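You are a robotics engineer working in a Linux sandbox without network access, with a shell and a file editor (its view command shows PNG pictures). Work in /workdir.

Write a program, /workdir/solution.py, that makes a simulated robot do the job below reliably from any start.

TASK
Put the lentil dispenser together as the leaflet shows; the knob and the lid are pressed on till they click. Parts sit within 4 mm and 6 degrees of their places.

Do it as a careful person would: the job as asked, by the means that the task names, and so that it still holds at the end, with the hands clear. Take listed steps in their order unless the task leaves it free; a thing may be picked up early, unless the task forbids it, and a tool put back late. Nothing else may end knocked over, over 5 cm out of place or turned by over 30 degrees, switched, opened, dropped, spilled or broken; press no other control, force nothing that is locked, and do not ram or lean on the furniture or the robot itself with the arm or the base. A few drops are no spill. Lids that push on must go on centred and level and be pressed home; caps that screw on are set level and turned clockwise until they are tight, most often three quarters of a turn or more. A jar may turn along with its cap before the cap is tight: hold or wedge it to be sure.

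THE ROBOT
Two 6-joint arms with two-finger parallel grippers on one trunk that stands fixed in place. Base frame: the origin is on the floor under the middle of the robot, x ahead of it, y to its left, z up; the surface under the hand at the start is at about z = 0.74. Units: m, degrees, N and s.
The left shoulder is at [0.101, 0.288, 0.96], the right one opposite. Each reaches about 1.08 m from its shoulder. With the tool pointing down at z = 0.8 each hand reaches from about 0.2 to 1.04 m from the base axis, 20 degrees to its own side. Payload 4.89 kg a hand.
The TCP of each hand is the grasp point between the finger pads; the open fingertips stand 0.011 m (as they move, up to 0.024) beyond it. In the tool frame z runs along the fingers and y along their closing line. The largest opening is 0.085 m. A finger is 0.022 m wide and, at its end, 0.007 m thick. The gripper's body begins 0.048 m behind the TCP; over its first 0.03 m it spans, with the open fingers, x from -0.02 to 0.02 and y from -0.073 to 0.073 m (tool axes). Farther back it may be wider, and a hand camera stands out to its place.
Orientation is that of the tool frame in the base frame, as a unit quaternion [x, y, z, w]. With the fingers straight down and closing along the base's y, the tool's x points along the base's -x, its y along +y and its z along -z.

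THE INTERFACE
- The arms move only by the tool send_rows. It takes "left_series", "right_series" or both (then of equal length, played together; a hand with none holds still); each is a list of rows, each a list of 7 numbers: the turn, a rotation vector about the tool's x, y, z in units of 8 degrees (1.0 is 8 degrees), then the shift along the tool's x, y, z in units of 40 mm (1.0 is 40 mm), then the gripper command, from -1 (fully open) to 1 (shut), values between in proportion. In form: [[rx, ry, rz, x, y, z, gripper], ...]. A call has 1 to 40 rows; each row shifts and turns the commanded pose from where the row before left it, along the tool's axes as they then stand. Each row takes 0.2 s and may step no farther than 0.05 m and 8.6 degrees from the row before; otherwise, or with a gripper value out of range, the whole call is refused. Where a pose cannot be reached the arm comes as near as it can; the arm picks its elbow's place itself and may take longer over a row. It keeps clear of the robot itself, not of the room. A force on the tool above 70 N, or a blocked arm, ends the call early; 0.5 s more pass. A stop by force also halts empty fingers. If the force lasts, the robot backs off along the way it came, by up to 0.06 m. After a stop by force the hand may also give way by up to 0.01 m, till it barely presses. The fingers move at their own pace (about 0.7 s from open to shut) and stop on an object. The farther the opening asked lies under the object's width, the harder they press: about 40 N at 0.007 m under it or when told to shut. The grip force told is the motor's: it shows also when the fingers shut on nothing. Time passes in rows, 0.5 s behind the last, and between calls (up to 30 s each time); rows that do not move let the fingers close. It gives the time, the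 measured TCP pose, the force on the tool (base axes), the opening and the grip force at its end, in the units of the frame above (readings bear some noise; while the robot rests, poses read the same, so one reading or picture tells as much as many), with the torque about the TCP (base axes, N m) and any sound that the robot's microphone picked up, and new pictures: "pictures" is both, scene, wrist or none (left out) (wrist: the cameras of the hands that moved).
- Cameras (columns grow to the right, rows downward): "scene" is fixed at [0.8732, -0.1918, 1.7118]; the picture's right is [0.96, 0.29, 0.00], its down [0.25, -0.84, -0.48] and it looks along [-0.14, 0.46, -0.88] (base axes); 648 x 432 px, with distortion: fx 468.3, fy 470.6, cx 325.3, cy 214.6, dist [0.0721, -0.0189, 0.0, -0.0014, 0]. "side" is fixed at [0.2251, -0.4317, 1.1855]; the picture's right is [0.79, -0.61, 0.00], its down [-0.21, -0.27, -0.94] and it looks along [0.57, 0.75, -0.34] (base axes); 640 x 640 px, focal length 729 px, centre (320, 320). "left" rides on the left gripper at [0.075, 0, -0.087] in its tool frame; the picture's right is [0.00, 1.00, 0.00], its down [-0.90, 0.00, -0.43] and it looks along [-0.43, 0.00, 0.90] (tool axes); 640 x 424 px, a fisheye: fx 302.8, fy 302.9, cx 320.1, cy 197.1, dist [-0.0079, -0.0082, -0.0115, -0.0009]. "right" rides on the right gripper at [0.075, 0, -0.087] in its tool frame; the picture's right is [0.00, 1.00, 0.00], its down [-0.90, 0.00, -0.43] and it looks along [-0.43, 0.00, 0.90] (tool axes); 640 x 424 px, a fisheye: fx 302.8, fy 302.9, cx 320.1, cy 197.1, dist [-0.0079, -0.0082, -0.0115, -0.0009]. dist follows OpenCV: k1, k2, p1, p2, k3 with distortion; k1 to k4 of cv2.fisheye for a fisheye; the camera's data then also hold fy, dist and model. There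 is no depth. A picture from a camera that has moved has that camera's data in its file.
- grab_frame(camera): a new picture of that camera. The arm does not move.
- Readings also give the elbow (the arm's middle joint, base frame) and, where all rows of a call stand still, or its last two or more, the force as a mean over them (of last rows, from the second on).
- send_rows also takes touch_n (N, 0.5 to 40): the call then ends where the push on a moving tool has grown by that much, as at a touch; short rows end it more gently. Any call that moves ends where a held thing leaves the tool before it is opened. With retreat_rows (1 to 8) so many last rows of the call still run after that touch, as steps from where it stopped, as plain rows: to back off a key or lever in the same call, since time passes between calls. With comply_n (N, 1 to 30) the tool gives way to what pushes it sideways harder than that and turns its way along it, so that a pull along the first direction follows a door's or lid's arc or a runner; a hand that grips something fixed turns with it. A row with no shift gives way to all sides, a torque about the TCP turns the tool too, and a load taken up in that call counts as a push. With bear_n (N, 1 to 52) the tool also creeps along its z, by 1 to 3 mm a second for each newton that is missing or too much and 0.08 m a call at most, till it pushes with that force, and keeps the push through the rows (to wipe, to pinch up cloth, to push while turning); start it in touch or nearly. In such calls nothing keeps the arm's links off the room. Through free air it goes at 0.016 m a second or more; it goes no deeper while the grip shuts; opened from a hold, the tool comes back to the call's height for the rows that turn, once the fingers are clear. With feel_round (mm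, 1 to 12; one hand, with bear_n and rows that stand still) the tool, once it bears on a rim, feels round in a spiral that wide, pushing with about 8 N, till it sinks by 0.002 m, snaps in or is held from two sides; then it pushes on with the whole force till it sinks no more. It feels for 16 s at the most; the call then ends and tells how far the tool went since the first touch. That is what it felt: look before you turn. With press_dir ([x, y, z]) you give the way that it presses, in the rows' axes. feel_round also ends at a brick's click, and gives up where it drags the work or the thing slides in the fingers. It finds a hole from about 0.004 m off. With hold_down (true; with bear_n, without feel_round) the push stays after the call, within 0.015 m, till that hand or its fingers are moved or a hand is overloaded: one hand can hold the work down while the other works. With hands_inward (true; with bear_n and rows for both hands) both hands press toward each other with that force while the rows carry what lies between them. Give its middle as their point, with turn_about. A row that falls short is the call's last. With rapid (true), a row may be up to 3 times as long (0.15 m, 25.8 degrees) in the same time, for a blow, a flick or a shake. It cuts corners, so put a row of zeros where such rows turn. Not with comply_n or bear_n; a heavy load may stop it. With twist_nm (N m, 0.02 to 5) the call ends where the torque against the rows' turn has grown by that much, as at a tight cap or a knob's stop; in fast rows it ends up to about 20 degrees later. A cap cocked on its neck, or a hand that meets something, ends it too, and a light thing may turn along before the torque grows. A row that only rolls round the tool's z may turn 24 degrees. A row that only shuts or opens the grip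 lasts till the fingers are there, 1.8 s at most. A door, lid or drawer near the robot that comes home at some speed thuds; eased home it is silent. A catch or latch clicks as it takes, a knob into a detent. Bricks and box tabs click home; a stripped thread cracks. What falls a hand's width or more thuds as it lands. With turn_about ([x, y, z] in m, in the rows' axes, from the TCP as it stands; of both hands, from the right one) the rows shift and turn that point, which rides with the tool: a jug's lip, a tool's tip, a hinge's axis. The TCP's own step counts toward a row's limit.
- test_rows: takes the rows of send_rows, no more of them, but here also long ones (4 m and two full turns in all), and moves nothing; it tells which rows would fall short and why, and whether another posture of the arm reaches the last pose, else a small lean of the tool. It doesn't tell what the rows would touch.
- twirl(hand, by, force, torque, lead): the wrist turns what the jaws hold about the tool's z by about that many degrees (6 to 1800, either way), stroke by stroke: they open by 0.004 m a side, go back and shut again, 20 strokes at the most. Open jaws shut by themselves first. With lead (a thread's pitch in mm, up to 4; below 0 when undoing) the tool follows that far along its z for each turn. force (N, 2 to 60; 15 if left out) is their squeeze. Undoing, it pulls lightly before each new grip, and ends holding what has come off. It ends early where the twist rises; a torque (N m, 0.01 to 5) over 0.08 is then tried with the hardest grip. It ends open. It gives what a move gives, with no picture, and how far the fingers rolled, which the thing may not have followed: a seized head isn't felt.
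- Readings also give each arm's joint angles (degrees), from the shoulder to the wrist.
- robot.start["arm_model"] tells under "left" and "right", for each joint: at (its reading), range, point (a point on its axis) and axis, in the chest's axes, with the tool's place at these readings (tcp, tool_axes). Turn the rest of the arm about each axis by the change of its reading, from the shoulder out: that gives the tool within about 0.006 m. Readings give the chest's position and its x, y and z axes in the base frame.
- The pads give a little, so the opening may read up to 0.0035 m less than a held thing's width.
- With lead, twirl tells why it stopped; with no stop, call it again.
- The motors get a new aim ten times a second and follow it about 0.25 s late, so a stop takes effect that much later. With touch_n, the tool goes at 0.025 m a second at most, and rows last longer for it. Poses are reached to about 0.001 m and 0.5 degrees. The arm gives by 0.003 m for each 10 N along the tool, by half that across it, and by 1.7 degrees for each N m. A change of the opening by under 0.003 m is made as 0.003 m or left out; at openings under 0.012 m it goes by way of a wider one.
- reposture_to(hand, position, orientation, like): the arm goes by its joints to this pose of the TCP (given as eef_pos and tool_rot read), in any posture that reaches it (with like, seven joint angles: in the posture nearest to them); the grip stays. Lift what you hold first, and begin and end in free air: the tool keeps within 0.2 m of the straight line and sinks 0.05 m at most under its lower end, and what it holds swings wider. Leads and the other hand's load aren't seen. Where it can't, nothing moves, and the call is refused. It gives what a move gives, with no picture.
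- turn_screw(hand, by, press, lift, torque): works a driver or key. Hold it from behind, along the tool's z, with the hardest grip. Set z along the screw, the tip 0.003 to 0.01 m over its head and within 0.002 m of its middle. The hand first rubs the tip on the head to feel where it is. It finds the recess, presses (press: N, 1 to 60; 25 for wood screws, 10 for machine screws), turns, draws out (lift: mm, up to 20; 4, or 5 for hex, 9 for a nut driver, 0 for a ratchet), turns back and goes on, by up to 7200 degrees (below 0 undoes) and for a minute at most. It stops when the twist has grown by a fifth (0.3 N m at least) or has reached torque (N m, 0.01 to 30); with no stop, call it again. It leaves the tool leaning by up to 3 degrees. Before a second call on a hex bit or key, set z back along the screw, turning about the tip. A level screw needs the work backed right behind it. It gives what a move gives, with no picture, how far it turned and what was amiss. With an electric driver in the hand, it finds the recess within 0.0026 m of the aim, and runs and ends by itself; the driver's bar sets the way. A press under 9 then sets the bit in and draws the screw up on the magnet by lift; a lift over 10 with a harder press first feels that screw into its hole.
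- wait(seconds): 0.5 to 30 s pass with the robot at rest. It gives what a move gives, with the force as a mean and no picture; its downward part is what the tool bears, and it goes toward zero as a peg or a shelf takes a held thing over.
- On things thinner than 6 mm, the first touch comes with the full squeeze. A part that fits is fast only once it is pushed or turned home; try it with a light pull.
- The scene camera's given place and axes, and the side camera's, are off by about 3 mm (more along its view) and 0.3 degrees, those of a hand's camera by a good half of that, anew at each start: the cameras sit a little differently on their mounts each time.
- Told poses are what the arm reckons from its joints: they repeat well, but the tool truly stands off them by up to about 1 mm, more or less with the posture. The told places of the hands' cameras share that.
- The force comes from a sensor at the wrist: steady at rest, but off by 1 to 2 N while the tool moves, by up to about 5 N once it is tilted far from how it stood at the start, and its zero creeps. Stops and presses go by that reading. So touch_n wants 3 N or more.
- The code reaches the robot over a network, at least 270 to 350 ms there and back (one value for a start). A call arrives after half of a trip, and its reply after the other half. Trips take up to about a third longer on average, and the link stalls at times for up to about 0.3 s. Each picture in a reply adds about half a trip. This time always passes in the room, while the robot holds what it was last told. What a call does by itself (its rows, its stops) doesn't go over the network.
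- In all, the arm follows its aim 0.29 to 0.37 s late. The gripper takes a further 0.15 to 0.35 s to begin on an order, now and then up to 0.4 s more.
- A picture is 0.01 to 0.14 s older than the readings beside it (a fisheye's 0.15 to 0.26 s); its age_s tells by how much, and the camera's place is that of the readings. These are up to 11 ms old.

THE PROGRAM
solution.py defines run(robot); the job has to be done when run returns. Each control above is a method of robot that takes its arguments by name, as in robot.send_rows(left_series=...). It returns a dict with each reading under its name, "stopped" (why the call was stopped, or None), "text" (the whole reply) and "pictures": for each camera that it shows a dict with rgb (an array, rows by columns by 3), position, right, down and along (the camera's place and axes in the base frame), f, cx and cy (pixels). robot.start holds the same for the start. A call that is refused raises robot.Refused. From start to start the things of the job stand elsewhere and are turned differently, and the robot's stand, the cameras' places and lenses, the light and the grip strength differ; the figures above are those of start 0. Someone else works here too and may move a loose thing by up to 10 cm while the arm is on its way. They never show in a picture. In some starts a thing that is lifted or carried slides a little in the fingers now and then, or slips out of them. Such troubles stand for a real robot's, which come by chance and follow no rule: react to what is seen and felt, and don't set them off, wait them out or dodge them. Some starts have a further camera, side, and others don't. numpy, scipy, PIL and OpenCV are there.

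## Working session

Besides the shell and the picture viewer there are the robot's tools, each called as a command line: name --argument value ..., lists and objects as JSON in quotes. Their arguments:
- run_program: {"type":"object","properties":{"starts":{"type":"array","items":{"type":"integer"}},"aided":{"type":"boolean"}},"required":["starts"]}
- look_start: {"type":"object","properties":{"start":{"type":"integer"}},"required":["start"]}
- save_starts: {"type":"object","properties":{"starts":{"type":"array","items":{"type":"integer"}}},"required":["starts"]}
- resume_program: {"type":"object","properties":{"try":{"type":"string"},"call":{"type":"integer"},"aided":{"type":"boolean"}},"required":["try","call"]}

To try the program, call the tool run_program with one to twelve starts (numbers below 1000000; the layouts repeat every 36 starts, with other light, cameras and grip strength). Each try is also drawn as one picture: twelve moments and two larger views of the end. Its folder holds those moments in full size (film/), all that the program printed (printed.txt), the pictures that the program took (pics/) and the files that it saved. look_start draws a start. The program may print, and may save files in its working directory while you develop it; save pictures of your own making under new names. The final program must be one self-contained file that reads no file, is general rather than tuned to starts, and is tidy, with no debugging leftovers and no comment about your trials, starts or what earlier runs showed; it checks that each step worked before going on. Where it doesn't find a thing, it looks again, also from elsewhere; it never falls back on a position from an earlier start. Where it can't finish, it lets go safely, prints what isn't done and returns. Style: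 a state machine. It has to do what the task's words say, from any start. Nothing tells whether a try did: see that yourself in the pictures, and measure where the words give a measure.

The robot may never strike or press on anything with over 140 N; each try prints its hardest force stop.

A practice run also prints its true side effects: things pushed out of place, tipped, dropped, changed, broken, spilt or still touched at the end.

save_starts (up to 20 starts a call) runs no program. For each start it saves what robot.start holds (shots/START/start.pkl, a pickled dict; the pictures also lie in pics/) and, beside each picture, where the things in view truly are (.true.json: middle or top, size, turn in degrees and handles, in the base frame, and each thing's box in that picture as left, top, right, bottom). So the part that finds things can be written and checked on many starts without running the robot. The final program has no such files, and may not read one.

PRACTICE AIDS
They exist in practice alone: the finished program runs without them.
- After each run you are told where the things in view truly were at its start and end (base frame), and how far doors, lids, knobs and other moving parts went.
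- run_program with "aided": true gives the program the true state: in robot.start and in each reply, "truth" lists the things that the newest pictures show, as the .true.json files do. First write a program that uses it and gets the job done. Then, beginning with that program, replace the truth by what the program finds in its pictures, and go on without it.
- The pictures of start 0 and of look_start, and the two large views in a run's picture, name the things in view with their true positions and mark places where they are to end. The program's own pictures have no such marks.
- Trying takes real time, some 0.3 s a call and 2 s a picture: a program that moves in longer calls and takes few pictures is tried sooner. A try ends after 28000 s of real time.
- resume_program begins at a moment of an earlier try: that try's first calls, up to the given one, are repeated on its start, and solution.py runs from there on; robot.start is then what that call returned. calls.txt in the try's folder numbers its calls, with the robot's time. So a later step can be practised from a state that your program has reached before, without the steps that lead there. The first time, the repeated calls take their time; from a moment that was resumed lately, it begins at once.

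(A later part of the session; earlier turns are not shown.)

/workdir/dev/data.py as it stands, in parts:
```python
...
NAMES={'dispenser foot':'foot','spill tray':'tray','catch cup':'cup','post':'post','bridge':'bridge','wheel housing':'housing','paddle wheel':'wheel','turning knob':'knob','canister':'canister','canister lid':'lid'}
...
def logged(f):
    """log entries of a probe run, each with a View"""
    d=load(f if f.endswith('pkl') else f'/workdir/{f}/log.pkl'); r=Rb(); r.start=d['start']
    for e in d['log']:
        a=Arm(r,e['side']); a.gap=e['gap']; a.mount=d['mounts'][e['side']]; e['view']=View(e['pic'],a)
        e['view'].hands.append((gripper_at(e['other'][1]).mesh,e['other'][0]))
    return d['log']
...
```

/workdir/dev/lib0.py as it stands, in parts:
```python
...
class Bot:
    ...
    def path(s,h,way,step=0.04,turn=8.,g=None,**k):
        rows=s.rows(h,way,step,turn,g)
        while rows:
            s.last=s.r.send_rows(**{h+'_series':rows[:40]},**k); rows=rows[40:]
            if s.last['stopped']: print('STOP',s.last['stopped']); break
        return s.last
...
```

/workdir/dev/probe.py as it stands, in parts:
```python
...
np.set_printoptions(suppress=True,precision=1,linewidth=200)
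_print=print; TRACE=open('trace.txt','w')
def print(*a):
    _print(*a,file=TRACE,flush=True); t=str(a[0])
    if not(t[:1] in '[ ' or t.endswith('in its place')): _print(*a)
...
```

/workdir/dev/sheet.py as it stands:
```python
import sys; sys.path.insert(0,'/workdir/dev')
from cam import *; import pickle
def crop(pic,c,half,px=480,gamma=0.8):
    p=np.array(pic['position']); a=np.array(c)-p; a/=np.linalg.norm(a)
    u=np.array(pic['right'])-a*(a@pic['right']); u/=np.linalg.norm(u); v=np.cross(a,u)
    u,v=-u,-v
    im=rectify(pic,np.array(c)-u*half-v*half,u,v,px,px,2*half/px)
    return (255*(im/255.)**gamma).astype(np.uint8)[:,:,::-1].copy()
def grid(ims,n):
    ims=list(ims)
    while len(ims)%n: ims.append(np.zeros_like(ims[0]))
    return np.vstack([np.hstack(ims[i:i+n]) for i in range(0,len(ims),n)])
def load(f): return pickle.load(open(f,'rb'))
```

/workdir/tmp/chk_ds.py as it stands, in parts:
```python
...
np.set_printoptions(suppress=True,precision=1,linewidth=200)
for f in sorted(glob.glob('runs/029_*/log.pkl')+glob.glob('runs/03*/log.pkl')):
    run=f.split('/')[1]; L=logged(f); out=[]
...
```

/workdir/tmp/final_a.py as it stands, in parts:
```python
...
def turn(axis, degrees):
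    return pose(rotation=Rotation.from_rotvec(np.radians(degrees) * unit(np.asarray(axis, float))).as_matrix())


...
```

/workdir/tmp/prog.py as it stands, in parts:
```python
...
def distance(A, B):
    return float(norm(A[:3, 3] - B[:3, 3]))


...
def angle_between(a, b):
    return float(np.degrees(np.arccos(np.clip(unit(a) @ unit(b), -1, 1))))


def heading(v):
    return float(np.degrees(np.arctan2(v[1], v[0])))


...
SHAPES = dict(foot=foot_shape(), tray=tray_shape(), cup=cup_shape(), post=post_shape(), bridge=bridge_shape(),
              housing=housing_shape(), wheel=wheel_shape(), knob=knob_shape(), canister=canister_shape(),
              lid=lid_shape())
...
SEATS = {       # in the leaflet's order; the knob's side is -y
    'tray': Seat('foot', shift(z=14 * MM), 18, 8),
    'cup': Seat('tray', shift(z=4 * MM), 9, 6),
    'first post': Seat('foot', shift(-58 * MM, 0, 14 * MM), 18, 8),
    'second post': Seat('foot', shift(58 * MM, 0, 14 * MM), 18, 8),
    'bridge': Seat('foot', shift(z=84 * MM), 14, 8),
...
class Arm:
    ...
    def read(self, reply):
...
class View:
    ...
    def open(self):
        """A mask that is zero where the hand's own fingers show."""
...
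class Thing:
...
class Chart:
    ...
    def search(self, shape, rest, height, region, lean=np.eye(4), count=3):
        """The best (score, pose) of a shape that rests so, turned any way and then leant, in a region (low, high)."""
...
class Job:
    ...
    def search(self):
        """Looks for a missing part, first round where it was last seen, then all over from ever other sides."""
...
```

run_program --starts '[129,130,131,132,133,134,135,136,137,138]'

```text
start 129: the program ran to its end; ended at 733 s after 339 calls; force stops 0; side effects: none; picture: runs/034_start129/film.png
truly, at the start (base frame, m): dispenser foot middle [0.774, 0.409, 0.772], turned -90.0 degrees; spill tray middle [0.838, 0.569, 0.762], turned -90.0 degrees; catch cup middle [0.684, 0.686, 0.777], turned -36.0 degrees; post middle [0.698, 0.543, 0.798], turned -90.0 degrees; post middle [0.698, 0.603, 0.798], turned -90.0 degrees; bridge middle [0.803, 0.751, 0.759], turned 86.0 degrees; wheel housing middle [0.821, 0.279, 0.787], turned 138.0 degrees; paddle wheel middle [0.714, 0.273, 0.775], turned -90.0 degrees; canister middle [0.866, 0.126, 0.794], turned 85.0 degrees; turning knob middle [0.663, 0.116, 0.766], turned 14.0 degrees; canister lid middle [0.697, 0.039, 0.769], turned 87.0 degrees; dispenser board middle [0.774, 0.409, 0.758], turned -90.0 degrees
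truly, at the end (base frame, m): dispenser foot middle [0.754, 0.409, 0.772], turned -50.0 degrees; spill tray middle [0.756, 0.409, 0.776], turned 130.0 degrees; catch cup middle [0.755, 0.408, 0.795], turned -56.0 degrees; post middle [0.717, 0.452, 0.812], turned -50.0 degrees; post middle [0.792, 0.364, 0.812], turned -50.0 degrees; bridge middle [0.755, 0.408, 0.85], turned -50.0 degrees; wheel housing middle [0.755, 0.409, 0.879], turned 130.0 degrees; paddle wheel middle [0.751, 0.406, 0.887], turned -50.0 degrees; canister middle [0.756, 0.409, 0.94], turned 130.0 degrees; turning knob middle [0.724, 0.383, 0.887], turned 131.0 degrees; canister lid middle [0.756, 0.409, 0.986], turned 41.0 degrees
the tray is in its place
the cup is in its place
the first post is in its place
the second post is in its place
the bridge is in its place
the housing is in its place
the wheel is in its place
the knob is in its place
the canister is in its place
The dispenser is put together.

start 130: the program ran to its end; ended at 1357 s after 648 calls; force stops 0; side effects: none; picture: runs/034_start130/film.png
truly, at the start (base frame, m): dispenser foot middle [0.762, 0.296, 0.772], turned -4.0 degrees; spill tray middle [0.852, 0.455, 0.762], turned 28.0 degrees; catch cup middle [0.672, 0.629, 0.777], turned -120.0 degrees; post middle [0.699, 0.455, 0.798], turned -90.0 degrees; post middle [0.699, 0.515, 0.798], turned -90.0 degrees; bridge middle [0.86, 0.645, 0.766], turned -128.0 degrees; wheel housing middle [0.849, 0.127, 0.787], turned 34.0 degrees; paddle wheel middle [0.713, 0.185, 0.775], turned -90.0 degrees; canister middle [0.835, -0.007, 0.794], turned 117.0 degrees; turning knob middle [0.75, 0.116, 0.766], turned -55.0 degrees; canister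 lid middle [0.708, -0.053, 0.769], turned -137.0 degrees; checked napkin middle [0.82, -0.192, 0.761], its own corners [[0.827, -0.147, 0.741], [0.717, -0.17, 0.742], [0.845, -0.2, 0.78], [0.909, -0.246, 0.741]], 27% lying open
truly, at the end (base frame, m): dispenser foot middle [0.764, 0.3, 0.772], turned -4.0 degrees; spill tray middle [0.763, 0.3, 0.776], turned -4.0 degrees; catch cup middle [0.764, 0.301, 0.795], turned -155.0 degrees; post middle [0.706, 0.304, 0.812], turned -94.0 degrees; post middle [0.822, 0.295, 0.812], turned -94.0 degrees; bridge middle [0.764, 0.3, 0.85], turned 176.0 degrees; wheel housing middle [0.764, 0.301, 0.879], turned 176.0 degrees; paddle wheel middle [0.764, 0.296, 0.887], turned -4.0 degrees; canister middle [0.764, 0.302, 0.94], turned -94.0 degrees; turning knob middle [0.761, 0.26, 0.887], turned 176.0 degrees; canister lid middle [0.764, 0.302, 0.986], turned -94.0 degrees; door lever middle [0.489, 0.972, 1.021], turned to -0.0 degrees (shut 0.0, open 40.0); checked napkin middle [0.82, -0.192, 0.761], its own corners [[0.827, -0.147, 0.741], [0.717, -0.17, 0.742], [0.845, -0.2, 0.78], [0.909, -0.246, 0.741]], 27% lying open
truly, parts that move: door lever turns from 0 (shut) to 40 (open) degrees: -0 at the start, -0 to -0 on the way, -0 at the end
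the tray is in its place
the cup is in its place
the first post is in its place
the second post is in its place
the bridge is in its place
the housing is in its place
the wheel is in its place
the knob stopped 13.1 mm short
the knob stopped 12.4 mm short
the knob stopped 12.3 mm short
the knob stopped 11.0 mm short
the knob stopped 9.8 mm short
the knob stopped 8.3 mm short
the knob stopped 7.8 mm short
the knob stopped 7.2 mm short
the knob stopped 6.9 mm short
the knob stopped 7.4 mm short
insert: the knob does not go in
the knob stopped 12.8 mm short
the knob stopped 13.3 mm short
the knob stopped 13.5 mm short
the knob stopped 14.9 mm short
the knob stopped 15.1 mm short
the knob stopped 15.5 mm short
the knob is in its place
the canister stopped 3.0 mm short
the canister is in its place
The dispenser is put together.

start 131: the program ran to its end; ended at 772 s after 355 calls; force stops 0; side effects: none; picture: runs/034_start131/film.png
truly, at the start (base frame, m): dispenser foot middle [0.801, 0.327, 0.772], turned 119.0 degrees; spill tray middle [0.839, 0.48, 0.762], turned -90.0 degrees; catch cup middle [0.704, 0.585, 0.777], turned -90.0 degrees; post middle [0.699, 0.455, 0.798], turned -90.0 degrees; post middle [0.699, 0.515, 0.798], turned -90.0 degrees; bridge middle [0.825, 0.682, 0.766], turned -25.0 degrees; wheel housing middle [0.865, 0.166, 0.787], turned 57.0 degrees; paddle wheel middle [0.713, 0.185, 0.775], turned -90.0 degrees; canister middle [0.847, -0.022, 0.794], turned -148.0 degrees; turning knob middle [0.738, 0.111, 0.766], turned -78.0 degrees; canister lid middle [0.689, 0.027, 0.769], turned 163.0 degrees; checked napkin middle [0.82, -0.192, 0.761], its own corners [[0.827, -0.146, 0.741], [0.717, -0.17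, 0.742], [0.845, -0.199, 0.78], [0.909, -0.246, 0.741]], 27% lying open
truly, at the end (base frame, m): dispenser foot middle [0.801, 0.327, 0.772], turned 119.0 degrees; spill tray middle [0.801, 0.328, 0.776], turned 119.0 degrees; catch cup middle [0.802, 0.328, 0.795], turned -120.0 degrees; post middle [0.772, 0.378, 0.812], turned -61.0 degrees; post middle [0.829, 0.277, 0.812], turned -61.0 degrees; bridge middle [0.801, 0.328, 0.85], turned -61.0 degrees; wheel housing middle [0.801, 0.329, 0.879], turned 119.0 degrees; paddle wheel middle [0.797, 0.327, 0.887], turned -61.0 degrees; canister middle [0.802, 0.329, 0.94], turned 29.0 degrees; turning knob middle [0.765, 0.309, 0.887], turned -61.0 degrees; canister lid middle [0.802, 0.329, 0.986], turned 120.0 degrees; door lever middle [0.489, 0.972, 1.021], turned to -0.0 degrees (shut 0.0, open 40.0); checked napkin middle [0.82, -0.192, 0.761], its own corners [[0.827, -0.146, 0.741], [0.717, -0.17, 0.742], [0.845, -0.199, 0.78], [0.909, -0.246, 0.741]], 27% lying open
truly, parts that move: door lever turns from 0 (shut) to 40 (open) degrees: -0 at the start, -0 to -0 on the way, -0 at the end
the tray is in its place
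the cup is in its place
the first post is in its place
the second post is in its place
carry: the part left the fingers
the bridge is in its place
the housing is in its place
the wheel is in its place
the knob is in its place
the canister is in its place
The dispenser is put together.

start 132: the program ran to its end; ended at 765 s after 367 calls; force stops 0; side effects: none; picture: runs/034_start132/film.png
truly, at the start (base frame, m): dispenser foot middle [0.7, 0.319, 0.772], turned 124.0 degrees; spill tray middle [0.85, 0.437, 0.762], turned 100.0 degrees; catch cup middle [0.763, 0.6, 0.777], turned 19.0 degrees; post middle [0.699, 0.455, 0.798], turned -90.0 degrees; post middle [0.699, 0.515, 0.798], turned -90.0 degrees; bridge middle [0.876, 0.655, 0.766], turned -118.0 degrees; wheel housing middle [0.871, 0.148, 0.787], turned -43.0 degrees; paddle wheel middle [0.713, 0.185, 0.775], turned -90.0 degrees; canister middle [0.905, 0.0, 0.794], turned -112.0 degrees; turning knob middle [0.689, -0.088, 0.75], turned -162.0 degrees; canister lid middle [0.753, 0.01, 0.769], turned 56.0 degrees; dispenser board middle [0.774, 0.32, 0.758], turned -90.0 degrees; checked napkin middle [0.82, -0.192, 0.761], its own corners [[0.827, -0.147, 0.741], [0.717, -0.17, 0.742], [0.845, -0.2, 0.78], [0.909, -0.246, 0.741]], 27% lying open
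truly, at the end (base frame, m): dispenser foot middle [0.701, 0.319, 0.772], turned 124.0 degrees; spill tray middle [0.7, 0.32, 0.776], turned -56.0 degrees; catch cup middle [0.701, 0.321, 0.795], turned -7.0 degrees; post middle [0.732, 0.27, 0.812], turned -56.0 degrees; post middle [0.668, 0.367, 0.812], turned -56.0 degrees; bridge middle [0.7, 0.319, 0.85], turned 124.0 degrees; wheel housing middle [0.701, 0.319, 0.879], turned -56.0 degrees; paddle wheel middle [0.697, 0.317, 0.887], turned -56.0 degrees; canister middle [0.701, 0.32, 0.94], turned 124.0 degrees; turning knob middle [0.667, 0.297, 0.887], turned 124.0 degrees; canister lid middle [0.701, 0.32, 0.986], turned 34.0 degrees; door lever middle [0.489, 0.972, 1.021], turned to -0.0 degrees (shut 0.0, open 40.0); checked napkin middle [0.82, -0.192, 0.761], its own corners [[0.827, -0.147, 0.741], [0.717, -0.17, 0.742], [0.845, -0.2, 0.78], [0.909, -0.246, 0.741]], 27% lying open
truly, parts that move: door lever turns from 0 (shut) to 40 (open) degrees: -0 at the start, -0 to -0 on the way, -0 at the end
the tray is in its place
the cup is in its place
the first post is in its place
the second post is in its place
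the bridge is in its place
the housing is in its place
the wheel is in its place
the knob is in its place
the canister stopped 8.1 mm short
the canister stopped 8.5 mm short
the canister is in its place
The dispenser is put together.

start 133: the program ran to its end; ended at 875 s after 413 calls; force stops 0; side effects: none; picture: runs/034_start133/film.png
truly, at the start (base frame, m): dispenser foot middle [0.874, 0.333, 0.772], turned -174.0 degrees; spill tray middle [0.884, 0.471, 0.762], turned -90.0 degrees; catch cup middle [0.724, 0.589, 0.777], turned 93.0 degrees; post middle [0.744, 0.447, 0.798], turned -90.0 degrees; post middle [0.744, 0.507, 0.798], turned -90.0 degrees; bridge middle [0.836, 0.686, 0.766], turned -170.0 degrees; wheel housing middle [0.894, 0.176, 0.787], turned -90.0 degrees; paddle wheel middle [0.758, 0.177, 0.775], turned -90.0 degrees; canister middle [0.878, 0.039, 0.794], turned 100.0 degrees; turning knob middle [0.75, 0.069, 0.766], turned 89.0 degrees; canister lid middle [0.7, -0.055, 0.769], turned 51.0 degrees; door lever middle [0.539, 0.972, 1.021], turned to -0.0 degrees (shut 0.0, open 40.0)
truly, at the end (base frame, m): dispenser foot middle [0.777, 0.291, 0.772], turned -5.0 degrees; spill tray middle [0.777, 0.291, 0.776], turned 175.0 degrees; catch cup middle [0.778, 0.292, 0.795], turned 44.0 degrees; post middle [0.835, 0.286, 0.812], turned -95.0 degrees; post middle [0.72, 0.295, 0.812], turned -95.0 degrees; bridge middle [0.777, 0.291, 0.85], turned 175.0 degrees; wheel housing middle [0.777, 0.292, 0.879], turned 175.0 degrees; paddle wheel middle [0.777, 0.287, 0.887], turned -5.0 degrees; canister middle [0.776, 0.292, 0.94], turned -5.0 degrees; turning knob middle [0.774, 0.251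, 0.887], turned 175.0 degrees; canister lid middle [0.776, 0.292, 0.986], turned 86.0 degrees; door lever middle [0.539, 0.972, 1.021], turned to -0.0 degrees (shut 0.0, open 40.0)
truly, parts that move: door lever turns from 0 (shut) to 40 (open) degrees: -0 at the start, -0 to -0 on the way, -0 at the end
carry: the part left the fingers
the tray is in its place
the cup is in its place
the first post is in its place
the second post is in its place
carry: the part left the fingers
the bridge is in its place
approach: the housing is no longer where it was
the housing is in its place
the wheel is in its place
the knob is in its place
the canister is in its place
The dispenser is put together.

start 134: the program ran to its end; ended at 699 s after 341 calls; force stops 0; side effects: none; picture: runs/034_start134/film.png
truly, at the start (base frame, m): dispenser foot middle [0.774, 0.32, 0.772], turned -90.0 degrees; spill tray middle [0.839, 0.48, 0.762], turned -90.0 degrees; catch cup middle [0.757, 0.689, 0.777], turned -109.0 degrees; post middle [0.699, 0.455, 0.798], turned -90.0 degrees; post middle [0.699, 0.515, 0.798], turned -90.0 degrees; bridge middle [0.813, 0.593, 0.766], turned -178.0 degrees; wheel housing middle [0.661, 0.306, 0.787], turned -173.0 degrees; paddle wheel middle [0.713, 0.185, 0.775], turned -90.0 degrees; canister middle [0.902, 0.005, 0.794], turned -93.0 degrees; turning knob middle [0.746, 0.089, 0.766], turned -160.0 degrees; canister lid middle [0.672, -0.074, 0.766], turned -89.0 degrees; door lever middle [0.489, 0.972, 1.021], turned to -0.0 degrees (shut 0.0, open 40.0)
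truly, at the end (base frame, m): dispenser foot middle [0.774, 0.319, 0.772], turned -80.0 degrees; spill tray middle [0.773, 0.318, 0.776], turned 100.0 degrees; catch cup middle [0.774, 0.318, 0.795], turned -129.0 degrees; post middle [0.763, 0.376, 0.812], turned -80.0 degrees; post middle [0.783, 0.261, 0.812], turned -80.0 degrees; bridge middle [0.774, 0.319, 0.85], turned 100.0 degrees; wheel housing middle [0.774, 0.319, 0.879], turned -80.0 degrees; paddle wheel middle [0.769, 0.318, 0.887], turned -80.0 degrees; canister middle [0.775, 0.318, 0.94], turned -170.0 degrees; turning knob middle [0.734, 0.312, 0.887], turned -80.0 degrees; canister lid middle [0.775, 0.318, 0.986], turned -80.0 degrees; door lever middle [0.489, 0.972, 1.021], turned to -0.0 degrees (shut 0.0, open 40.0); checked napkin middle [0.82, -0.192, 0.761], its own corners [[0.827, -0.147, 0.741], [0.717, -0.17, 0.742], [0.845, -0.2, 0.78], [0.909, -0.246, 0.741]], 27% lying open
truly, parts that move: door lever turns from 0 (shut) to 40 (open) degrees: -0 at the start, -0 to -0 on the way, -0 at the end
the tray is in its place
the cup is in its place
the first post is in its place
the second post is in its place
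the bridge is in its place
the housing is in its place
the wheel is in its place
the knob is in its place
the canister is in its place
The dispenser is put together.

start 135: the program ran to its end; ended at 780 s after 357 calls; force stops 0; side effects: none; picture: runs/034_start135/film.png
truly, at the start (base frame, m): dispenser foot middle [0.774, 0.32, 0.772], turned -90.0 degrees; spill tray middle [0.877, 0.472, 0.762], turned -104.0 degrees; catch cup middle [0.69, 0.672, 0.777], turned 167.0 degrees; post middle [0.699, 0.455, 0.798], turned -90.0 degrees; post middle [0.699, 0.515, 0.798], turned -90.0 degrees; bridge middle [0.788, 0.675, 0.759], turned 103.0 degrees; wheel housing middle [0.891, 0.195, 0.787], turned 12.0 degrees; paddle wheel middle [0.713, 0.185, 0.775], turned -90.0 degrees; canister middle [0.855, -0.022, 0.794], turned 167.0 degrees; turning knob middle [0.681, 0.115, 0.766], turned 46.0 degrees; canister lid middle [0.666, -0.057, 0.769], turned -65.0 degrees; dispenser board middle [0.774, 0.32, 0.758], turned -90.0 degrees; checked napkin middle [0.82, -0.192, 0.761], its own corners [[0.827, -0.147, 0.741], [0.717, -0.17, 0.742], [0.845, -0.2, 0.78], [0.909, -0.246, 0.741]], 27% lying open
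truly, at the end (base frame, m): dispenser foot middle [0.773, 0.318, 0.772], turned -81.0 degrees; spill tray middle [0.773, 0.318, 0.776], turned 100.0 degrees; catch cup middle [0.774, 0.317, 0.795], turned 150.0 degrees; post middle [0.763, 0.375, 0.812], turned -81.0 degrees; post middle [0.782, 0.26, 0.812], turned -81.0 degrees; bridge middle [0.773, 0.317, 0.85], turned -81.0 degrees; wheel housing middle [0.773, 0.318, 0.879], turned 99.0 degrees; paddle wheel middle [0.768, 0.318, 0.887], turned -81.0 degrees; canister middle [0.774, 0.317, 0.94], turned 99.0 degrees; turning knob middle [0.733, 0.312, 0.887], turned 99.0 degrees; canister lid middle [0.774, 0.317, 0.986], turned -81.0 degrees; door lever middle [0.489, 0.972, 1.021], turned to -0.0 degrees (shut 0.0, open 40.0); checked napkin middle [0.82, -0.192, 0.761], its own corners [[0.827, -0.147, 0.741], [0.717, -0.17, 0.742], [0.845, -0.2, 0.78], [0.909, -0.246, 0.741]], 27% lying open
truly, parts that move: door lever turns from 0 (shut) to 40 (open) degrees: -0 at the start, -0 to -0 on the way, -0 at the end
the tray is in its place
the cup is in its place
the first post is in its place
the second post is in its place
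the bridge is in its place
the housing is in its place
the wheel is in its place
the knob is in its place
the canister is in its place
The dispenser is put together.

start 136: the program ran to its end; ended at 777 s after 375 calls; force stops 0; side effects: none; picture: runs/034_start136/film.png
truly, at the start (base frame, m): dispenser foot middle [0.871, 0.383, 0.772], turned -104.0 degrees; spill tray middle [0.889, 0.53, 0.762], turned -90.0 degrees; catch cup middle [0.762, 0.723, 0.777], turned -120.0 degrees; post middle [0.749, 0.505, 0.798], turned -90.0 degrees; post middle [0.749, 0.565, 0.798], turned -90.0 degrees; bridge middle [0.909, 0.696, 0.766], turned 158.0 degrees; wheel housing middle [0.868, 0.22, 0.787], turned 120.0 degrees; paddle wheel middle [0.763, 0.235, 0.775], turned -90.0 degrees; canister middle [0.712, 0.137, 0.794], turned 156.0 degrees; turning knob middle [0.931, 0.05, 0.766], turned 108.0 degrees; canister lid middle [0.834, 0.007, 0.769], turned -24.0 degrees
truly, at the end (base frame, m): dispenser foot middle [0.832, 0.342, 0.772], turned -54.0 degrees; spill tray middle [0.832, 0.343, 0.776], turned 126.0 degrees; catch cup middle [0.832, 0.343, 0.795], turned -145.0 degrees; post middle [0.797, 0.389, 0.812], turned -54.0 degrees; post middle [0.865, 0.295, 0.812], turned -54.0 degrees; bridge middle [0.832, 0.342, 0.85], turned 126.0 degrees; wheel housing middle [0.832, 0.343, 0.879], turned 126.0 degrees; paddle wheel middle [0.827, 0.341, 0.887], turned -54.0 degrees; canister middle [0.832, 0.344, 0.94], turned -144.0 degrees; turning knob middle [0.798, 0.32, 0.887], turned -54.0 degrees; canister lid middle [0.832, 0.344, 0.986], turned -54.0 degrees; door lever middle [0.539, 1.022, 1.021], turned to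 -0.0 degrees (shut 0.0, open 40.0)
truly, parts that move: door lever turns from 0 (shut) to 40 (open) degrees: -0 at the start, -0 to -0 on the way, -0 at the end
the tray is in its place
the cup is in its place
the first post is in its place
the second post is in its place
the bridge is in its place
the housing is in its place
the wheel is in its place
the knob is in its place
grasp: the hand met something on its way to the canister
approach: the canister is no longer where it was
the canister is in its place
The dispenser is put together.

start 137: the program ran to its end; ended at 864 s after 400 calls; force stops 0; side effects: none; picture: runs/034_start137/film.png
truly, at the start (base frame, m): dispenser foot middle [0.694, 0.355, 0.772], turned -98.0 degrees; spill tray middle [0.829, 0.447, 0.762], turned 1.0 degrees; catch cup middle [0.689, 0.622, 0.777], turned -100.0 degrees; post middle [0.699, 0.455, 0.798], turned -90.0 degrees; post middle [0.699, 0.515, 0.798], turned -90.0 degrees; bridge middle [0.807, 0.675, 0.759], turned 89.0 degrees; wheel housing middle [0.797, 0.126, 0.787], turned 89.0 degrees; paddle wheel middle [0.713, 0.185, 0.775], turned -90.0 degrees; canister middle [0.663, -0.055, 0.794], turned 29.0 degrees; turning knob middle [0.907, 0.077, 0.766], turned -74.0 degrees; canister lid middle [0.817, -0.049, 0.769], turned 110.0 degrees; checked napkin middle [0.82, -0.192, 0.761], its own corners [[0.827, -0.147, 0.741], [0.717, -0.17, 0.742], [0.845, -0.2, 0.78], [0.909, -0.246, 0.741]], 27% lying open; dispenser board middle [0.774, 0.32, 0.758], turned -90.0 degrees
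truly, at the end (base frame, m): dispenser foot middle [0.694, 0.354, 0.772], turned -87.0 degrees; spill tray middle [0.694, 0.354, 0.776], turned 93.0 degrees; catch cup middle [0.695, 0.355, 0.795], turned -126.0 degrees; post middle [0.691, 0.412, 0.812], turned -87.0 degrees; post middle [0.696, 0.296, 0.812], turned -87.0 degrees; bridge middle [0.694, 0.355, 0.85], turned 93.0 degrees; wheel housing middle [0.694, 0.355, 0.879], turned 93.0 degrees; paddle wheel middle [0.69, 0.355, 0.887], turned -87.0 degrees; canister middle [0.695, 0.356, 0.94], turned 93.0 degrees; turning knob middle [0.654, 0.353, 0.887], turned -87.0 degrees; canister lid middle [0.695, 0.356, 0.986], turned -178.0 degrees; door lever middle [0.489, 0.972, 1.021], turned to -0.0 degrees (shut 0.0, open 40.0); checked napkin middle [0.82, -0.192, 0.761], its own corners [[0.827, -0.147, 0.741], [0.717, -0.17, 0.742], [0.845, -0.2, 0.78], [0.909, -0.246, 0.741]], 27% lying open
truly, parts that move: door lever turns from 0 (shut) to 40 (open) degrees: -0 at the start, -0 to -0 on the way, -0 at the end
the tray is in its place
the cup is in its place
the first post is in its place
the second post is in its place
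the bridge is in its place
the housing is in its place
the wheel is in its place
the knob stopped 12.2 mm short
the knob stopped 12.1 mm short
the knob stopped 11.4 mm short
the knob is in its place
the canister is in its place
The dispenser is put together.

start 138: the program ran to its end; ended at 772 s after 369 calls; force stops 0; side effects: none; picture: runs/034_start138/film.png
truly, at the start (base frame, m): dispenser foot middle [0.794, 0.35, 0.772], turned -173.0 degrees; spill tray middle [0.839, 0.48, 0.762], turned -90.0 degrees; catch cup middle [0.749, 0.617, 0.777], turned 79.0 degrees; post middle [0.699, 0.455, 0.798], turned -90.0 degrees; post middle [0.699, 0.515, 0.798], turned -90.0 degrees; bridge middle [0.839, 0.62, 0.766], turned -90.0 degrees; wheel housing middle [0.887, 0.217, 0.787], turned 70.0 degrees; paddle wheel middle [0.713, 0.185, 0.775], turned -90.0 degrees; canister middle [0.849, 0.075, 0.794], turned -90.0 degrees; turning knob middle [0.743, 0.089, 0.766], turned -118.0 degrees; canister lid middle [0.804, -0.017, 0.769], turned 176.0 degrees
truly, at the end (base frame, m): dispenser foot middle [0.795, 0.35, 0.772], turned -13.0 degrees; spill tray middle [0.796, 0.35, 0.776], turned 167.0 degrees; catch cup middle [0.795, 0.349, 0.795], turned 51.0 degrees; post middle [0.738, 0.362, 0.812], turned -103.0 degrees; post middle [0.851, 0.336, 0.812], turned -103.0 degrees; bridge middle [0.795, 0.35, 0.85], turned 167.0 degrees; wheel housing middle [0.794, 0.35, 0.879], turned 167.0 degrees; paddle wheel middle [0.794, 0.346, 0.887], turned -13.0 degrees; canister middle [0.794, 0.351, 0.94], turned -13.0 degrees; turning knob middle [0.786, 0.31, 0.887], turned 167.0 degrees; canister lid middle [0.794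, 0.351, 0.986], turned 167.0 degrees; door lever middle [0.489, 0.972, 1.021], turned to -0.0 degrees (shut 0.0, open 40.0); checked napkin middle [0.82, -0.192, 0.761], its own corners [[0.827, -0.147, 0.741], [0.717, -0.17, 0.742], [0.845, -0.2, 0.78], [0.909, -0.246, 0.741]], 27% lying open
truly, parts that move: door lever turns from 0 (shut) to 40 (open) degrees: -0 at the start, -0 to -0 on the way, -0 at the end
the tray is in its place
the cup is in its place
the first post is in its place
the second post is in its place
the bridge is in its place
the housing is in its place
carry: the part left the fingers
the wheel is in its place
the knob is in its place
the canister is in its place
The dispenser is put together.
```

View /workdir/runs/034_start130/film.png

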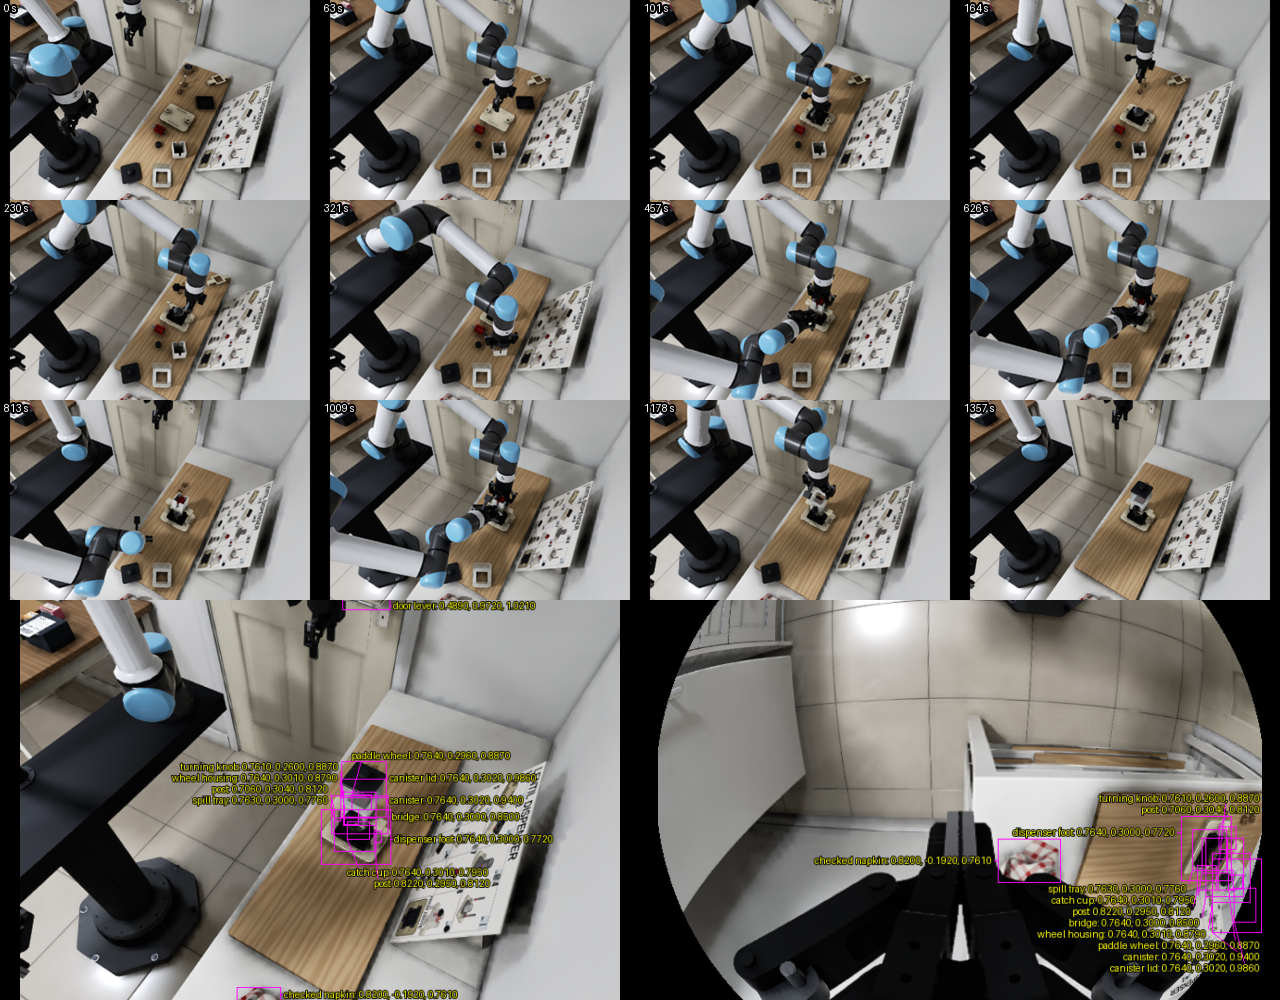

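```bash
cd /workdir; python3 dev/sheet2.py 033_start123:313:knob 033_start123:313:all 033_start123:340:all 033_start123:360:all 033_start123:374:all 033_start123:374:knob; python3 - <<'E'
import sys; sys.path[:0]=['/workdir/dev']
from data import *
np.set_printoptions(suppress=True,precision=1,linewidth=200)
for e in logged('runs/033_start123'):
    if 300<e['n']<412:
        T={NAMES.get(t['name']):t for t in e['truth']}
        if not all(k in T for k in('housing','knob','wheel')): print(e['n'],list(T)); continue
        h=T['housing']; R=turn(Z,h['yaw'])[:3,:3]
        print(e['n'],e['state'],'hous',np.array(h['centre'])*1e3,h['yaw'],h['tilt'],*[f"{k} {(np.array(T[k]['centre'])-h['centre'])@R*1e3} y{T[k]['yaw']} t{T[k]['tilt']}" for k in('wheel','knob')])
E
```

```text
303 hold_housing hous [784. 343. 879.] -14.0 0 wheel [ 0.5 -6.1  8. ] y-14.0 t90 knob [ 102.6 -357.8  -83. ] y58.0 t0
308 aim hous [784. 343. 879.] -14.0 0 wheel [ 0.5 -6.1  8. ] y-14.0 t90 knob [  0.4 -72.    7. ] y166.0 t90
313 aim hous [784. 343. 879.] -14.0 0 wheel [ 0.5 -6.1  8. ] y-14.0 t90 knob [  3.4 -71.3   6. ] y166.0 t90
326 aim hous [784. 345. 880.] -14.0 0 wheel [ 0.2 -5.1  8. ] y-14.0 t90 knob [  3.6 -72.3   5. ] y166.0 t91
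340 aim hous [784. 346. 880.] -14.0 0 wheel [ 1.  -3.9  8. ] y-14.0 t90 knob [  4.1 -74.2   6. ] y166.0 t91
357 aim hous [784. 348. 880.] -14.0 0 wheel [ 1.2 -4.9  8. ] y-14.0 t90 knob [  6.3 -74.7   5. ] y166.0 t91
360 aim hous [784. 348. 880.] -14.0 0 wheel [ 1.2 -4.9  8. ] y-14.0 t90 knob [  3.1 -74.5   4. ] y166.0 t91
374 aim hous [784. 350. 880.] -14.0 0 wheel [ 1.2 -4.9  8. ] y-14.0 t90 knob [  2.6 -76.6   5. ] y164.0 t95
410 check_seat hous [782. 341. 879.] -13.0 7 wheel [ 0.4 -6.1  7. ] y-11.0 t97 knob [  0.5 -42.    3. ] y162.0 t97
```

View /workdir/tmp/v.png

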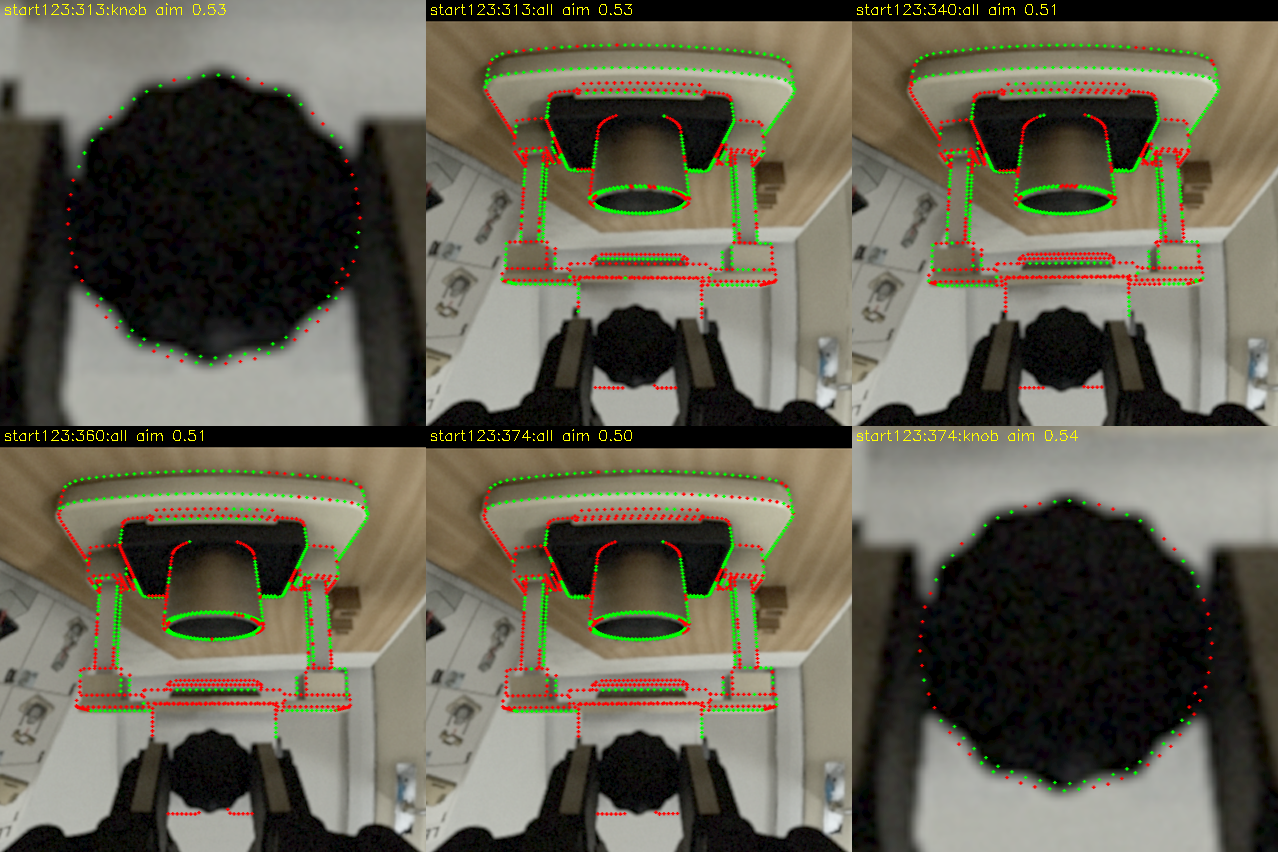

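```bash
cd /workdir; cat > tmp/t72.py <<'E'
import sys; sys.path[:0]=['/workdir/dev']
from data import *
np.set_printoptions(suppress=True,precision=1,linewidth=200,floatmode='fixed')
rows=[]
for f in sorted(glob.glob('runs/029_*/log.pkl')+glob.glob('runs/03*/log.pkl')):
    run=f.split('/')[1]; L=load(f)['log']; tr=open(f.replace('log.pkl','trace.txt')).read().split('\n')
    for e in L:
        if e['state']=='aim' and e['name']=='knob' and 'after' in e and e['side']=='right':
            T={NAMES.get(t['name']):t for t in e['truth']}
            if not all(k in T for k in('housing','knob','wheel','foot')): continue
            A=e['after']; H=A['housing']; R=H[:3,:3]
            if distance(A['knob'],H)>.1: continue
            i=[k for k,l in enumerate(tr) if l.startswith(f"[{e['n']} ") and ' aim ' in l]
            if not i: continue
            nxt=' '.join(tr[i[0]+1:i[0]+4]); m=re.search(r'knob stopped (\S+)',' '.join(tr[i[0]+1:i[0]+3]))
            kn=Thing('k',SHAPES['knob'],A['knob']); ek=(kn.centre-T['knob']['centre'])@R*1e3
            wh=Thing('w',SHAPES['wheel'],H@SEATS['wheel'].place); ew=(wh.centre-T['wheel']['centre'])@R*1e3
            dy=(heading(R[:,0])-T['wheel']['yaw']+90)%180-90; df=(heading(R[:,0])-T['foot']['yaw']+90)%180-90
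            tilt=90-angle_between(A['knob'][:3,2],Z); ky=(heading(A['knob'][:3,2])+90-T['knob']['yaw']+90)%180-90
            rel=ew-ek; rel[0]+=38*np.radians(dy)
            print(run,e['n'],'rel',rel,f'dyaw {dy:.1f} {df:.1f} knob tilt {T["knob"]["tilt"]} est {90-tilt:.0f} yaw {ky:.1f} footyaw {heading(R[:,0]):.0f}', 'MISS '+m[1] if m else '')
            rows.append([*rel,bool(m)])
r=np.array(rows); print(r.mean(0),r.std(0)); ok=r[:,3]==0; print(r[ok].mean(0),r[~ok].mean(0))
E
python3 tmp/t72.py | grep -v "MISS -"
```

```text
029_start100 242 rel [-0.2  1.4 -0.1] dyaw -0.3 -0.3 knob tilt 90 est 90 yaw 0.1 footyaw -55 
029_start76 274 rel [ 0.4 -0.9 -0.0] dyaw -0.4 -0.4 knob tilt 90 est 90 yaw -0.4 footyaw 5 
029_start80 313 rel [-0.9 -0.7  0.5] dyaw -0.6 -1.6 knob tilt 90 est 90 yaw -4.3 footyaw -82 
029_start92 250 rel [ 0.7 -0.7 -1.2] dyaw -0.4 -0.4 knob tilt 90 est 90 yaw -0.1 footyaw -8 
029_start93 247 rel [ 0.4  1.4 -0.7] dyaw -1.3 -0.3 knob tilt 90 est 90 yaw 0.1 footyaw -50 
030_start107 327 rel [-0.3  0.6  0.5] dyaw -1.2 -1.2 knob tilt 89 est 90 yaw -0.1 footyaw -67 
030_start110 352 rel [-2.5 -0.3 -0.9] dyaw -2.0 -2.0 knob tilt 89 est 90 yaw 1.2 footyaw -82 
030_start111 375 rel [-1.6 -2.2 -0.3] dyaw -0.5 -0.5 knob tilt 90 est 90 yaw -0.4 footyaw -80 MISS 12.1
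030_start111 387 rel [-1.5 -2.7  0.2] dyaw -0.3 -0.3 knob tilt 90 est 90 yaw -0.2 footyaw -80 
030_start113 350 rel [ 0.3 -1.7  2.3] dyaw -1.3 -1.3 knob tilt 90 est 90 yaw -1.1 footyaw -84 
030_start114 291 rel [-0.9 -2.9 -1.1] dyaw -1.1 -1.1 knob tilt 90 est 90 yaw -0.6 footyaw -71 
030_start115 301 rel [-0.4  1.1  0.3] dyaw -0.9 -1.9 knob tilt 90 est 90 yaw 0.2 footyaw -82 
030_start118 637 rel [ 0.5 -0.9  0.0] dyaw 1.0 -0.0 knob tilt 84 est 87 yaw 1.9 footyaw -26 
030_start119 305 rel [0.1 1.7 0.1] dyaw 0.9 0.9 knob tilt 90 est 90 yaw -0.3 footyaw -5 
031_start110 373 rel [-3.1 -0.3 -1.1] dyaw -1.2 -1.2 knob tilt 90 est 90 yaw -0.4 footyaw -81 
031_start45 249 rel [-0.5  0.1  2.1] dyaw -1.4 -1.4 knob tilt 90 est 90 yaw 0.6 footyaw -81 
031_start49 244 rel [-0.1 -0.1 -0.8] dyaw -0.8 0.2 knob tilt 90 est 90 yaw 0.0 footyaw -12 
031_start50 251 rel [-0.3 -1.1 -1.0] dyaw 0.5 0.5 knob tilt 90 est 90 yaw -0.2 footyaw -89 
031_start52 226 rel [ 0.1 -1.1 -0.8] dyaw -0.0 -0.0 knob tilt 90 est 90 yaw 0.3 footyaw -19 MISS 3.3
031_start52 240 rel [-0.1 -0.4 -0.6] dyaw -1.0 -0.0 knob tilt 90 est 90 yaw 0.1 footyaw -19 
031_start54 252 rel [ 0.5  0.0 -0.3] dyaw -0.4 -0.4 knob tilt 90 est 90 yaw 0.4 footyaw -7 
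031_start55 209 rel [ 1.0  0.8 -0.7] dyaw -0.5 -0.5 knob tilt 90 est 90 yaw -0.5 footyaw 4 
031_start58 274 rel [ 0.8 -1.2 -0.6] dyaw -0.4 -0.4 knob tilt 90 est 90 yaw -2.3 footyaw -4 MISS 12.1
031_start58 290 rel [-0.8 -2.4 -1.3] dyaw -0.3 -0.3 knob tilt 90 est 90 yaw -1.9 footyaw -4 
031_start59 214 rel [-2.2  1.5 -0.5] dyaw -1.5 -0.5 knob tilt 90 est 90 yaw -0.5 footyaw -62 MISS 15.1
031_start59 230 rel [-1.3 -1.1 -0.3] dyaw -0.5 -0.5 knob tilt 90 est 90 yaw 0.5 footyaw -62 
032_start101 249 rel [0.3 0.6 2.8] dyaw -0.8 -0.8 knob tilt 90 est 90 yaw 0.2 footyaw -88 
032_start61 228 rel [ 0.5 -0.3  0.1] dyaw -1.0 -1.0 knob tilt 90 est 90 yaw -0.4 footyaw -5 
032_start63 261 rel [0.1 1.1 0.5] dyaw -1.2 -0.2 knob tilt 90 est 90 yaw -0.2 footyaw -80 MISS 11.4
032_start63 278 rel [-1.3  1.7  0.0] dyaw -1.4 -0.4 knob tilt 88 est 90 yaw -0.2 footyaw -80 
032_start66 240 rel [2.8 2.7 0.1] dyaw 0.5 -0.5 knob tilt 90 est 90 yaw -0.4 footyaw -13 MISS 11.4
032_start66 254 rel [ 0.5 -0.4  0.3] dyaw 0.4 -0.6 knob tilt 90 est 90 yaw 0.1 footyaw -13 
032_start67 228 rel [-0.8  0.3 -0.7] dyaw 0.1 0.1 knob tilt 90 est 90 yaw -0.3 footyaw -4 
032_start68 216 rel [ 0.5 -2.2 -0.6] dyaw -1.2 -0.2 knob tilt 90 est 90 yaw -4.7 footyaw -36 
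032_start69 231 rel [ 0.9 -0.4 -0.3] dyaw 1.4 0.4 knob tilt 90 est 90 yaw 0.2 footyaw 3 MISS 3.7
032_start69 246 rel [ 0.4 -0.8  0.2] dyaw 1.5 0.5 knob tilt 90 est 90 yaw -0.5 footyaw 3 
032_start70 239 rel [ 1.1 -0.6 -1.0] dyaw -0.9 -0.9 knob tilt 90 est 90 yaw -0.2 footyaw -20 MISS 12.2
032_start70 255 rel [-0.1 -2.0 -0.0] dyaw -0.8 -0.8 knob tilt 90 est 90 yaw -0.7 footyaw -20 
032_start84 250 rel [ 0.5 -1.2 -0.8] dyaw 0.6 0.6 knob tilt 90 est 90 yaw 0.6 footyaw 1 
032_start96 238 rel [-1.6  2.7 -0.5] dyaw -1.0 -1.0 knob tilt 90 est 90 yaw 0.3 footyaw -57 MISS 3.4
032_start96 255 rel [-0.8  0.5 -0.2] dyaw -0.3 -1.3 knob tilt 90 est 90 yaw -0.1 footyaw -57 
033_start121 220 rel [-0.4 -3.0 -0.6] dyaw -0.5 -0.5 knob tilt 90 est 90 yaw -0.2 footyaw -12 
033_start122 265 rel [0.6 0.4 2.5] dyaw 0.4 -0.6 knob tilt 90 est 90 yaw 0.4 footyaw -81 
033_start123 313 rel [-0.1 -0.3 -2.0] dyaw 0.3 -0.7 knob tilt 90 est 90 yaw 0.3 footyaw -14 MISS 13.2
033_start123 326 rel [ 1.1 -3.5 -2.3] dyaw 0.3 -0.7 knob tilt 91 est 90 yaw 0.2 footyaw -14 MISS 10.9
033_start123 340 rel [ 0.2 -4.3 -3.5] dyaw 0.1 -0.9 knob tilt 91 est 90 yaw 0.3 footyaw -14 MISS 10.7
033_start123 360 rel [-0.0 -5.6 -3.5] dyaw -0.0 -1.0 knob tilt 91 est 90 yaw -0.2 footyaw -14 MISS 8.7
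033_start123 374 rel [ 0.6 -7.5 -3.1] dyaw 0.0 -1.0 knob tilt 95 est 90 yaw 1.8 footyaw -14 
033_start124 227 rel [-0.7 -0.4 -0.9] dyaw -0.4 -0.4 knob tilt 90 est 90 yaw -0.4 footyaw -19 
033_start125 249 rel [ 0.0  2.7 -1.2] dyaw -0.2 -0.2 knob tilt 88 est 90 yaw -1.2 footyaw -28 
033_start126 257 rel [-0.5 -0.6 -0.6] dyaw 0.8 0.8 knob tilt 90 est 90 yaw 0.0 footyaw -7 
033_start127 212 rel [ 0.2 -0.9 -0.8] dyaw -0.6 -0.6 knob tilt 90 est 90 yaw -0.4 footyaw 4 
033_start128 264 rel [0.1 1.2 0.0] dyaw -0.4 -0.4 knob tilt 90 est 90 yaw -0.3 footyaw -9 
033_start68 215 rel [ 0.8  1.8 -0.1] dyaw -0.1 -0.1 knob tilt 90 est 90 yaw -0.5 footyaw -36 
033_start93 239 rel [ 0.7 -0.4  0.1] dyaw -0.1 -0.1 knob tilt 90 est 90 yaw -0.1 footyaw -50 
[-0.8 -5.5 -0.9  0.4] [2.3 9.0 1.5 0.5]
[-0.2 -0.5 -0.2  0.0] [ -1.5 -11.9  -1.7   1.0]
```

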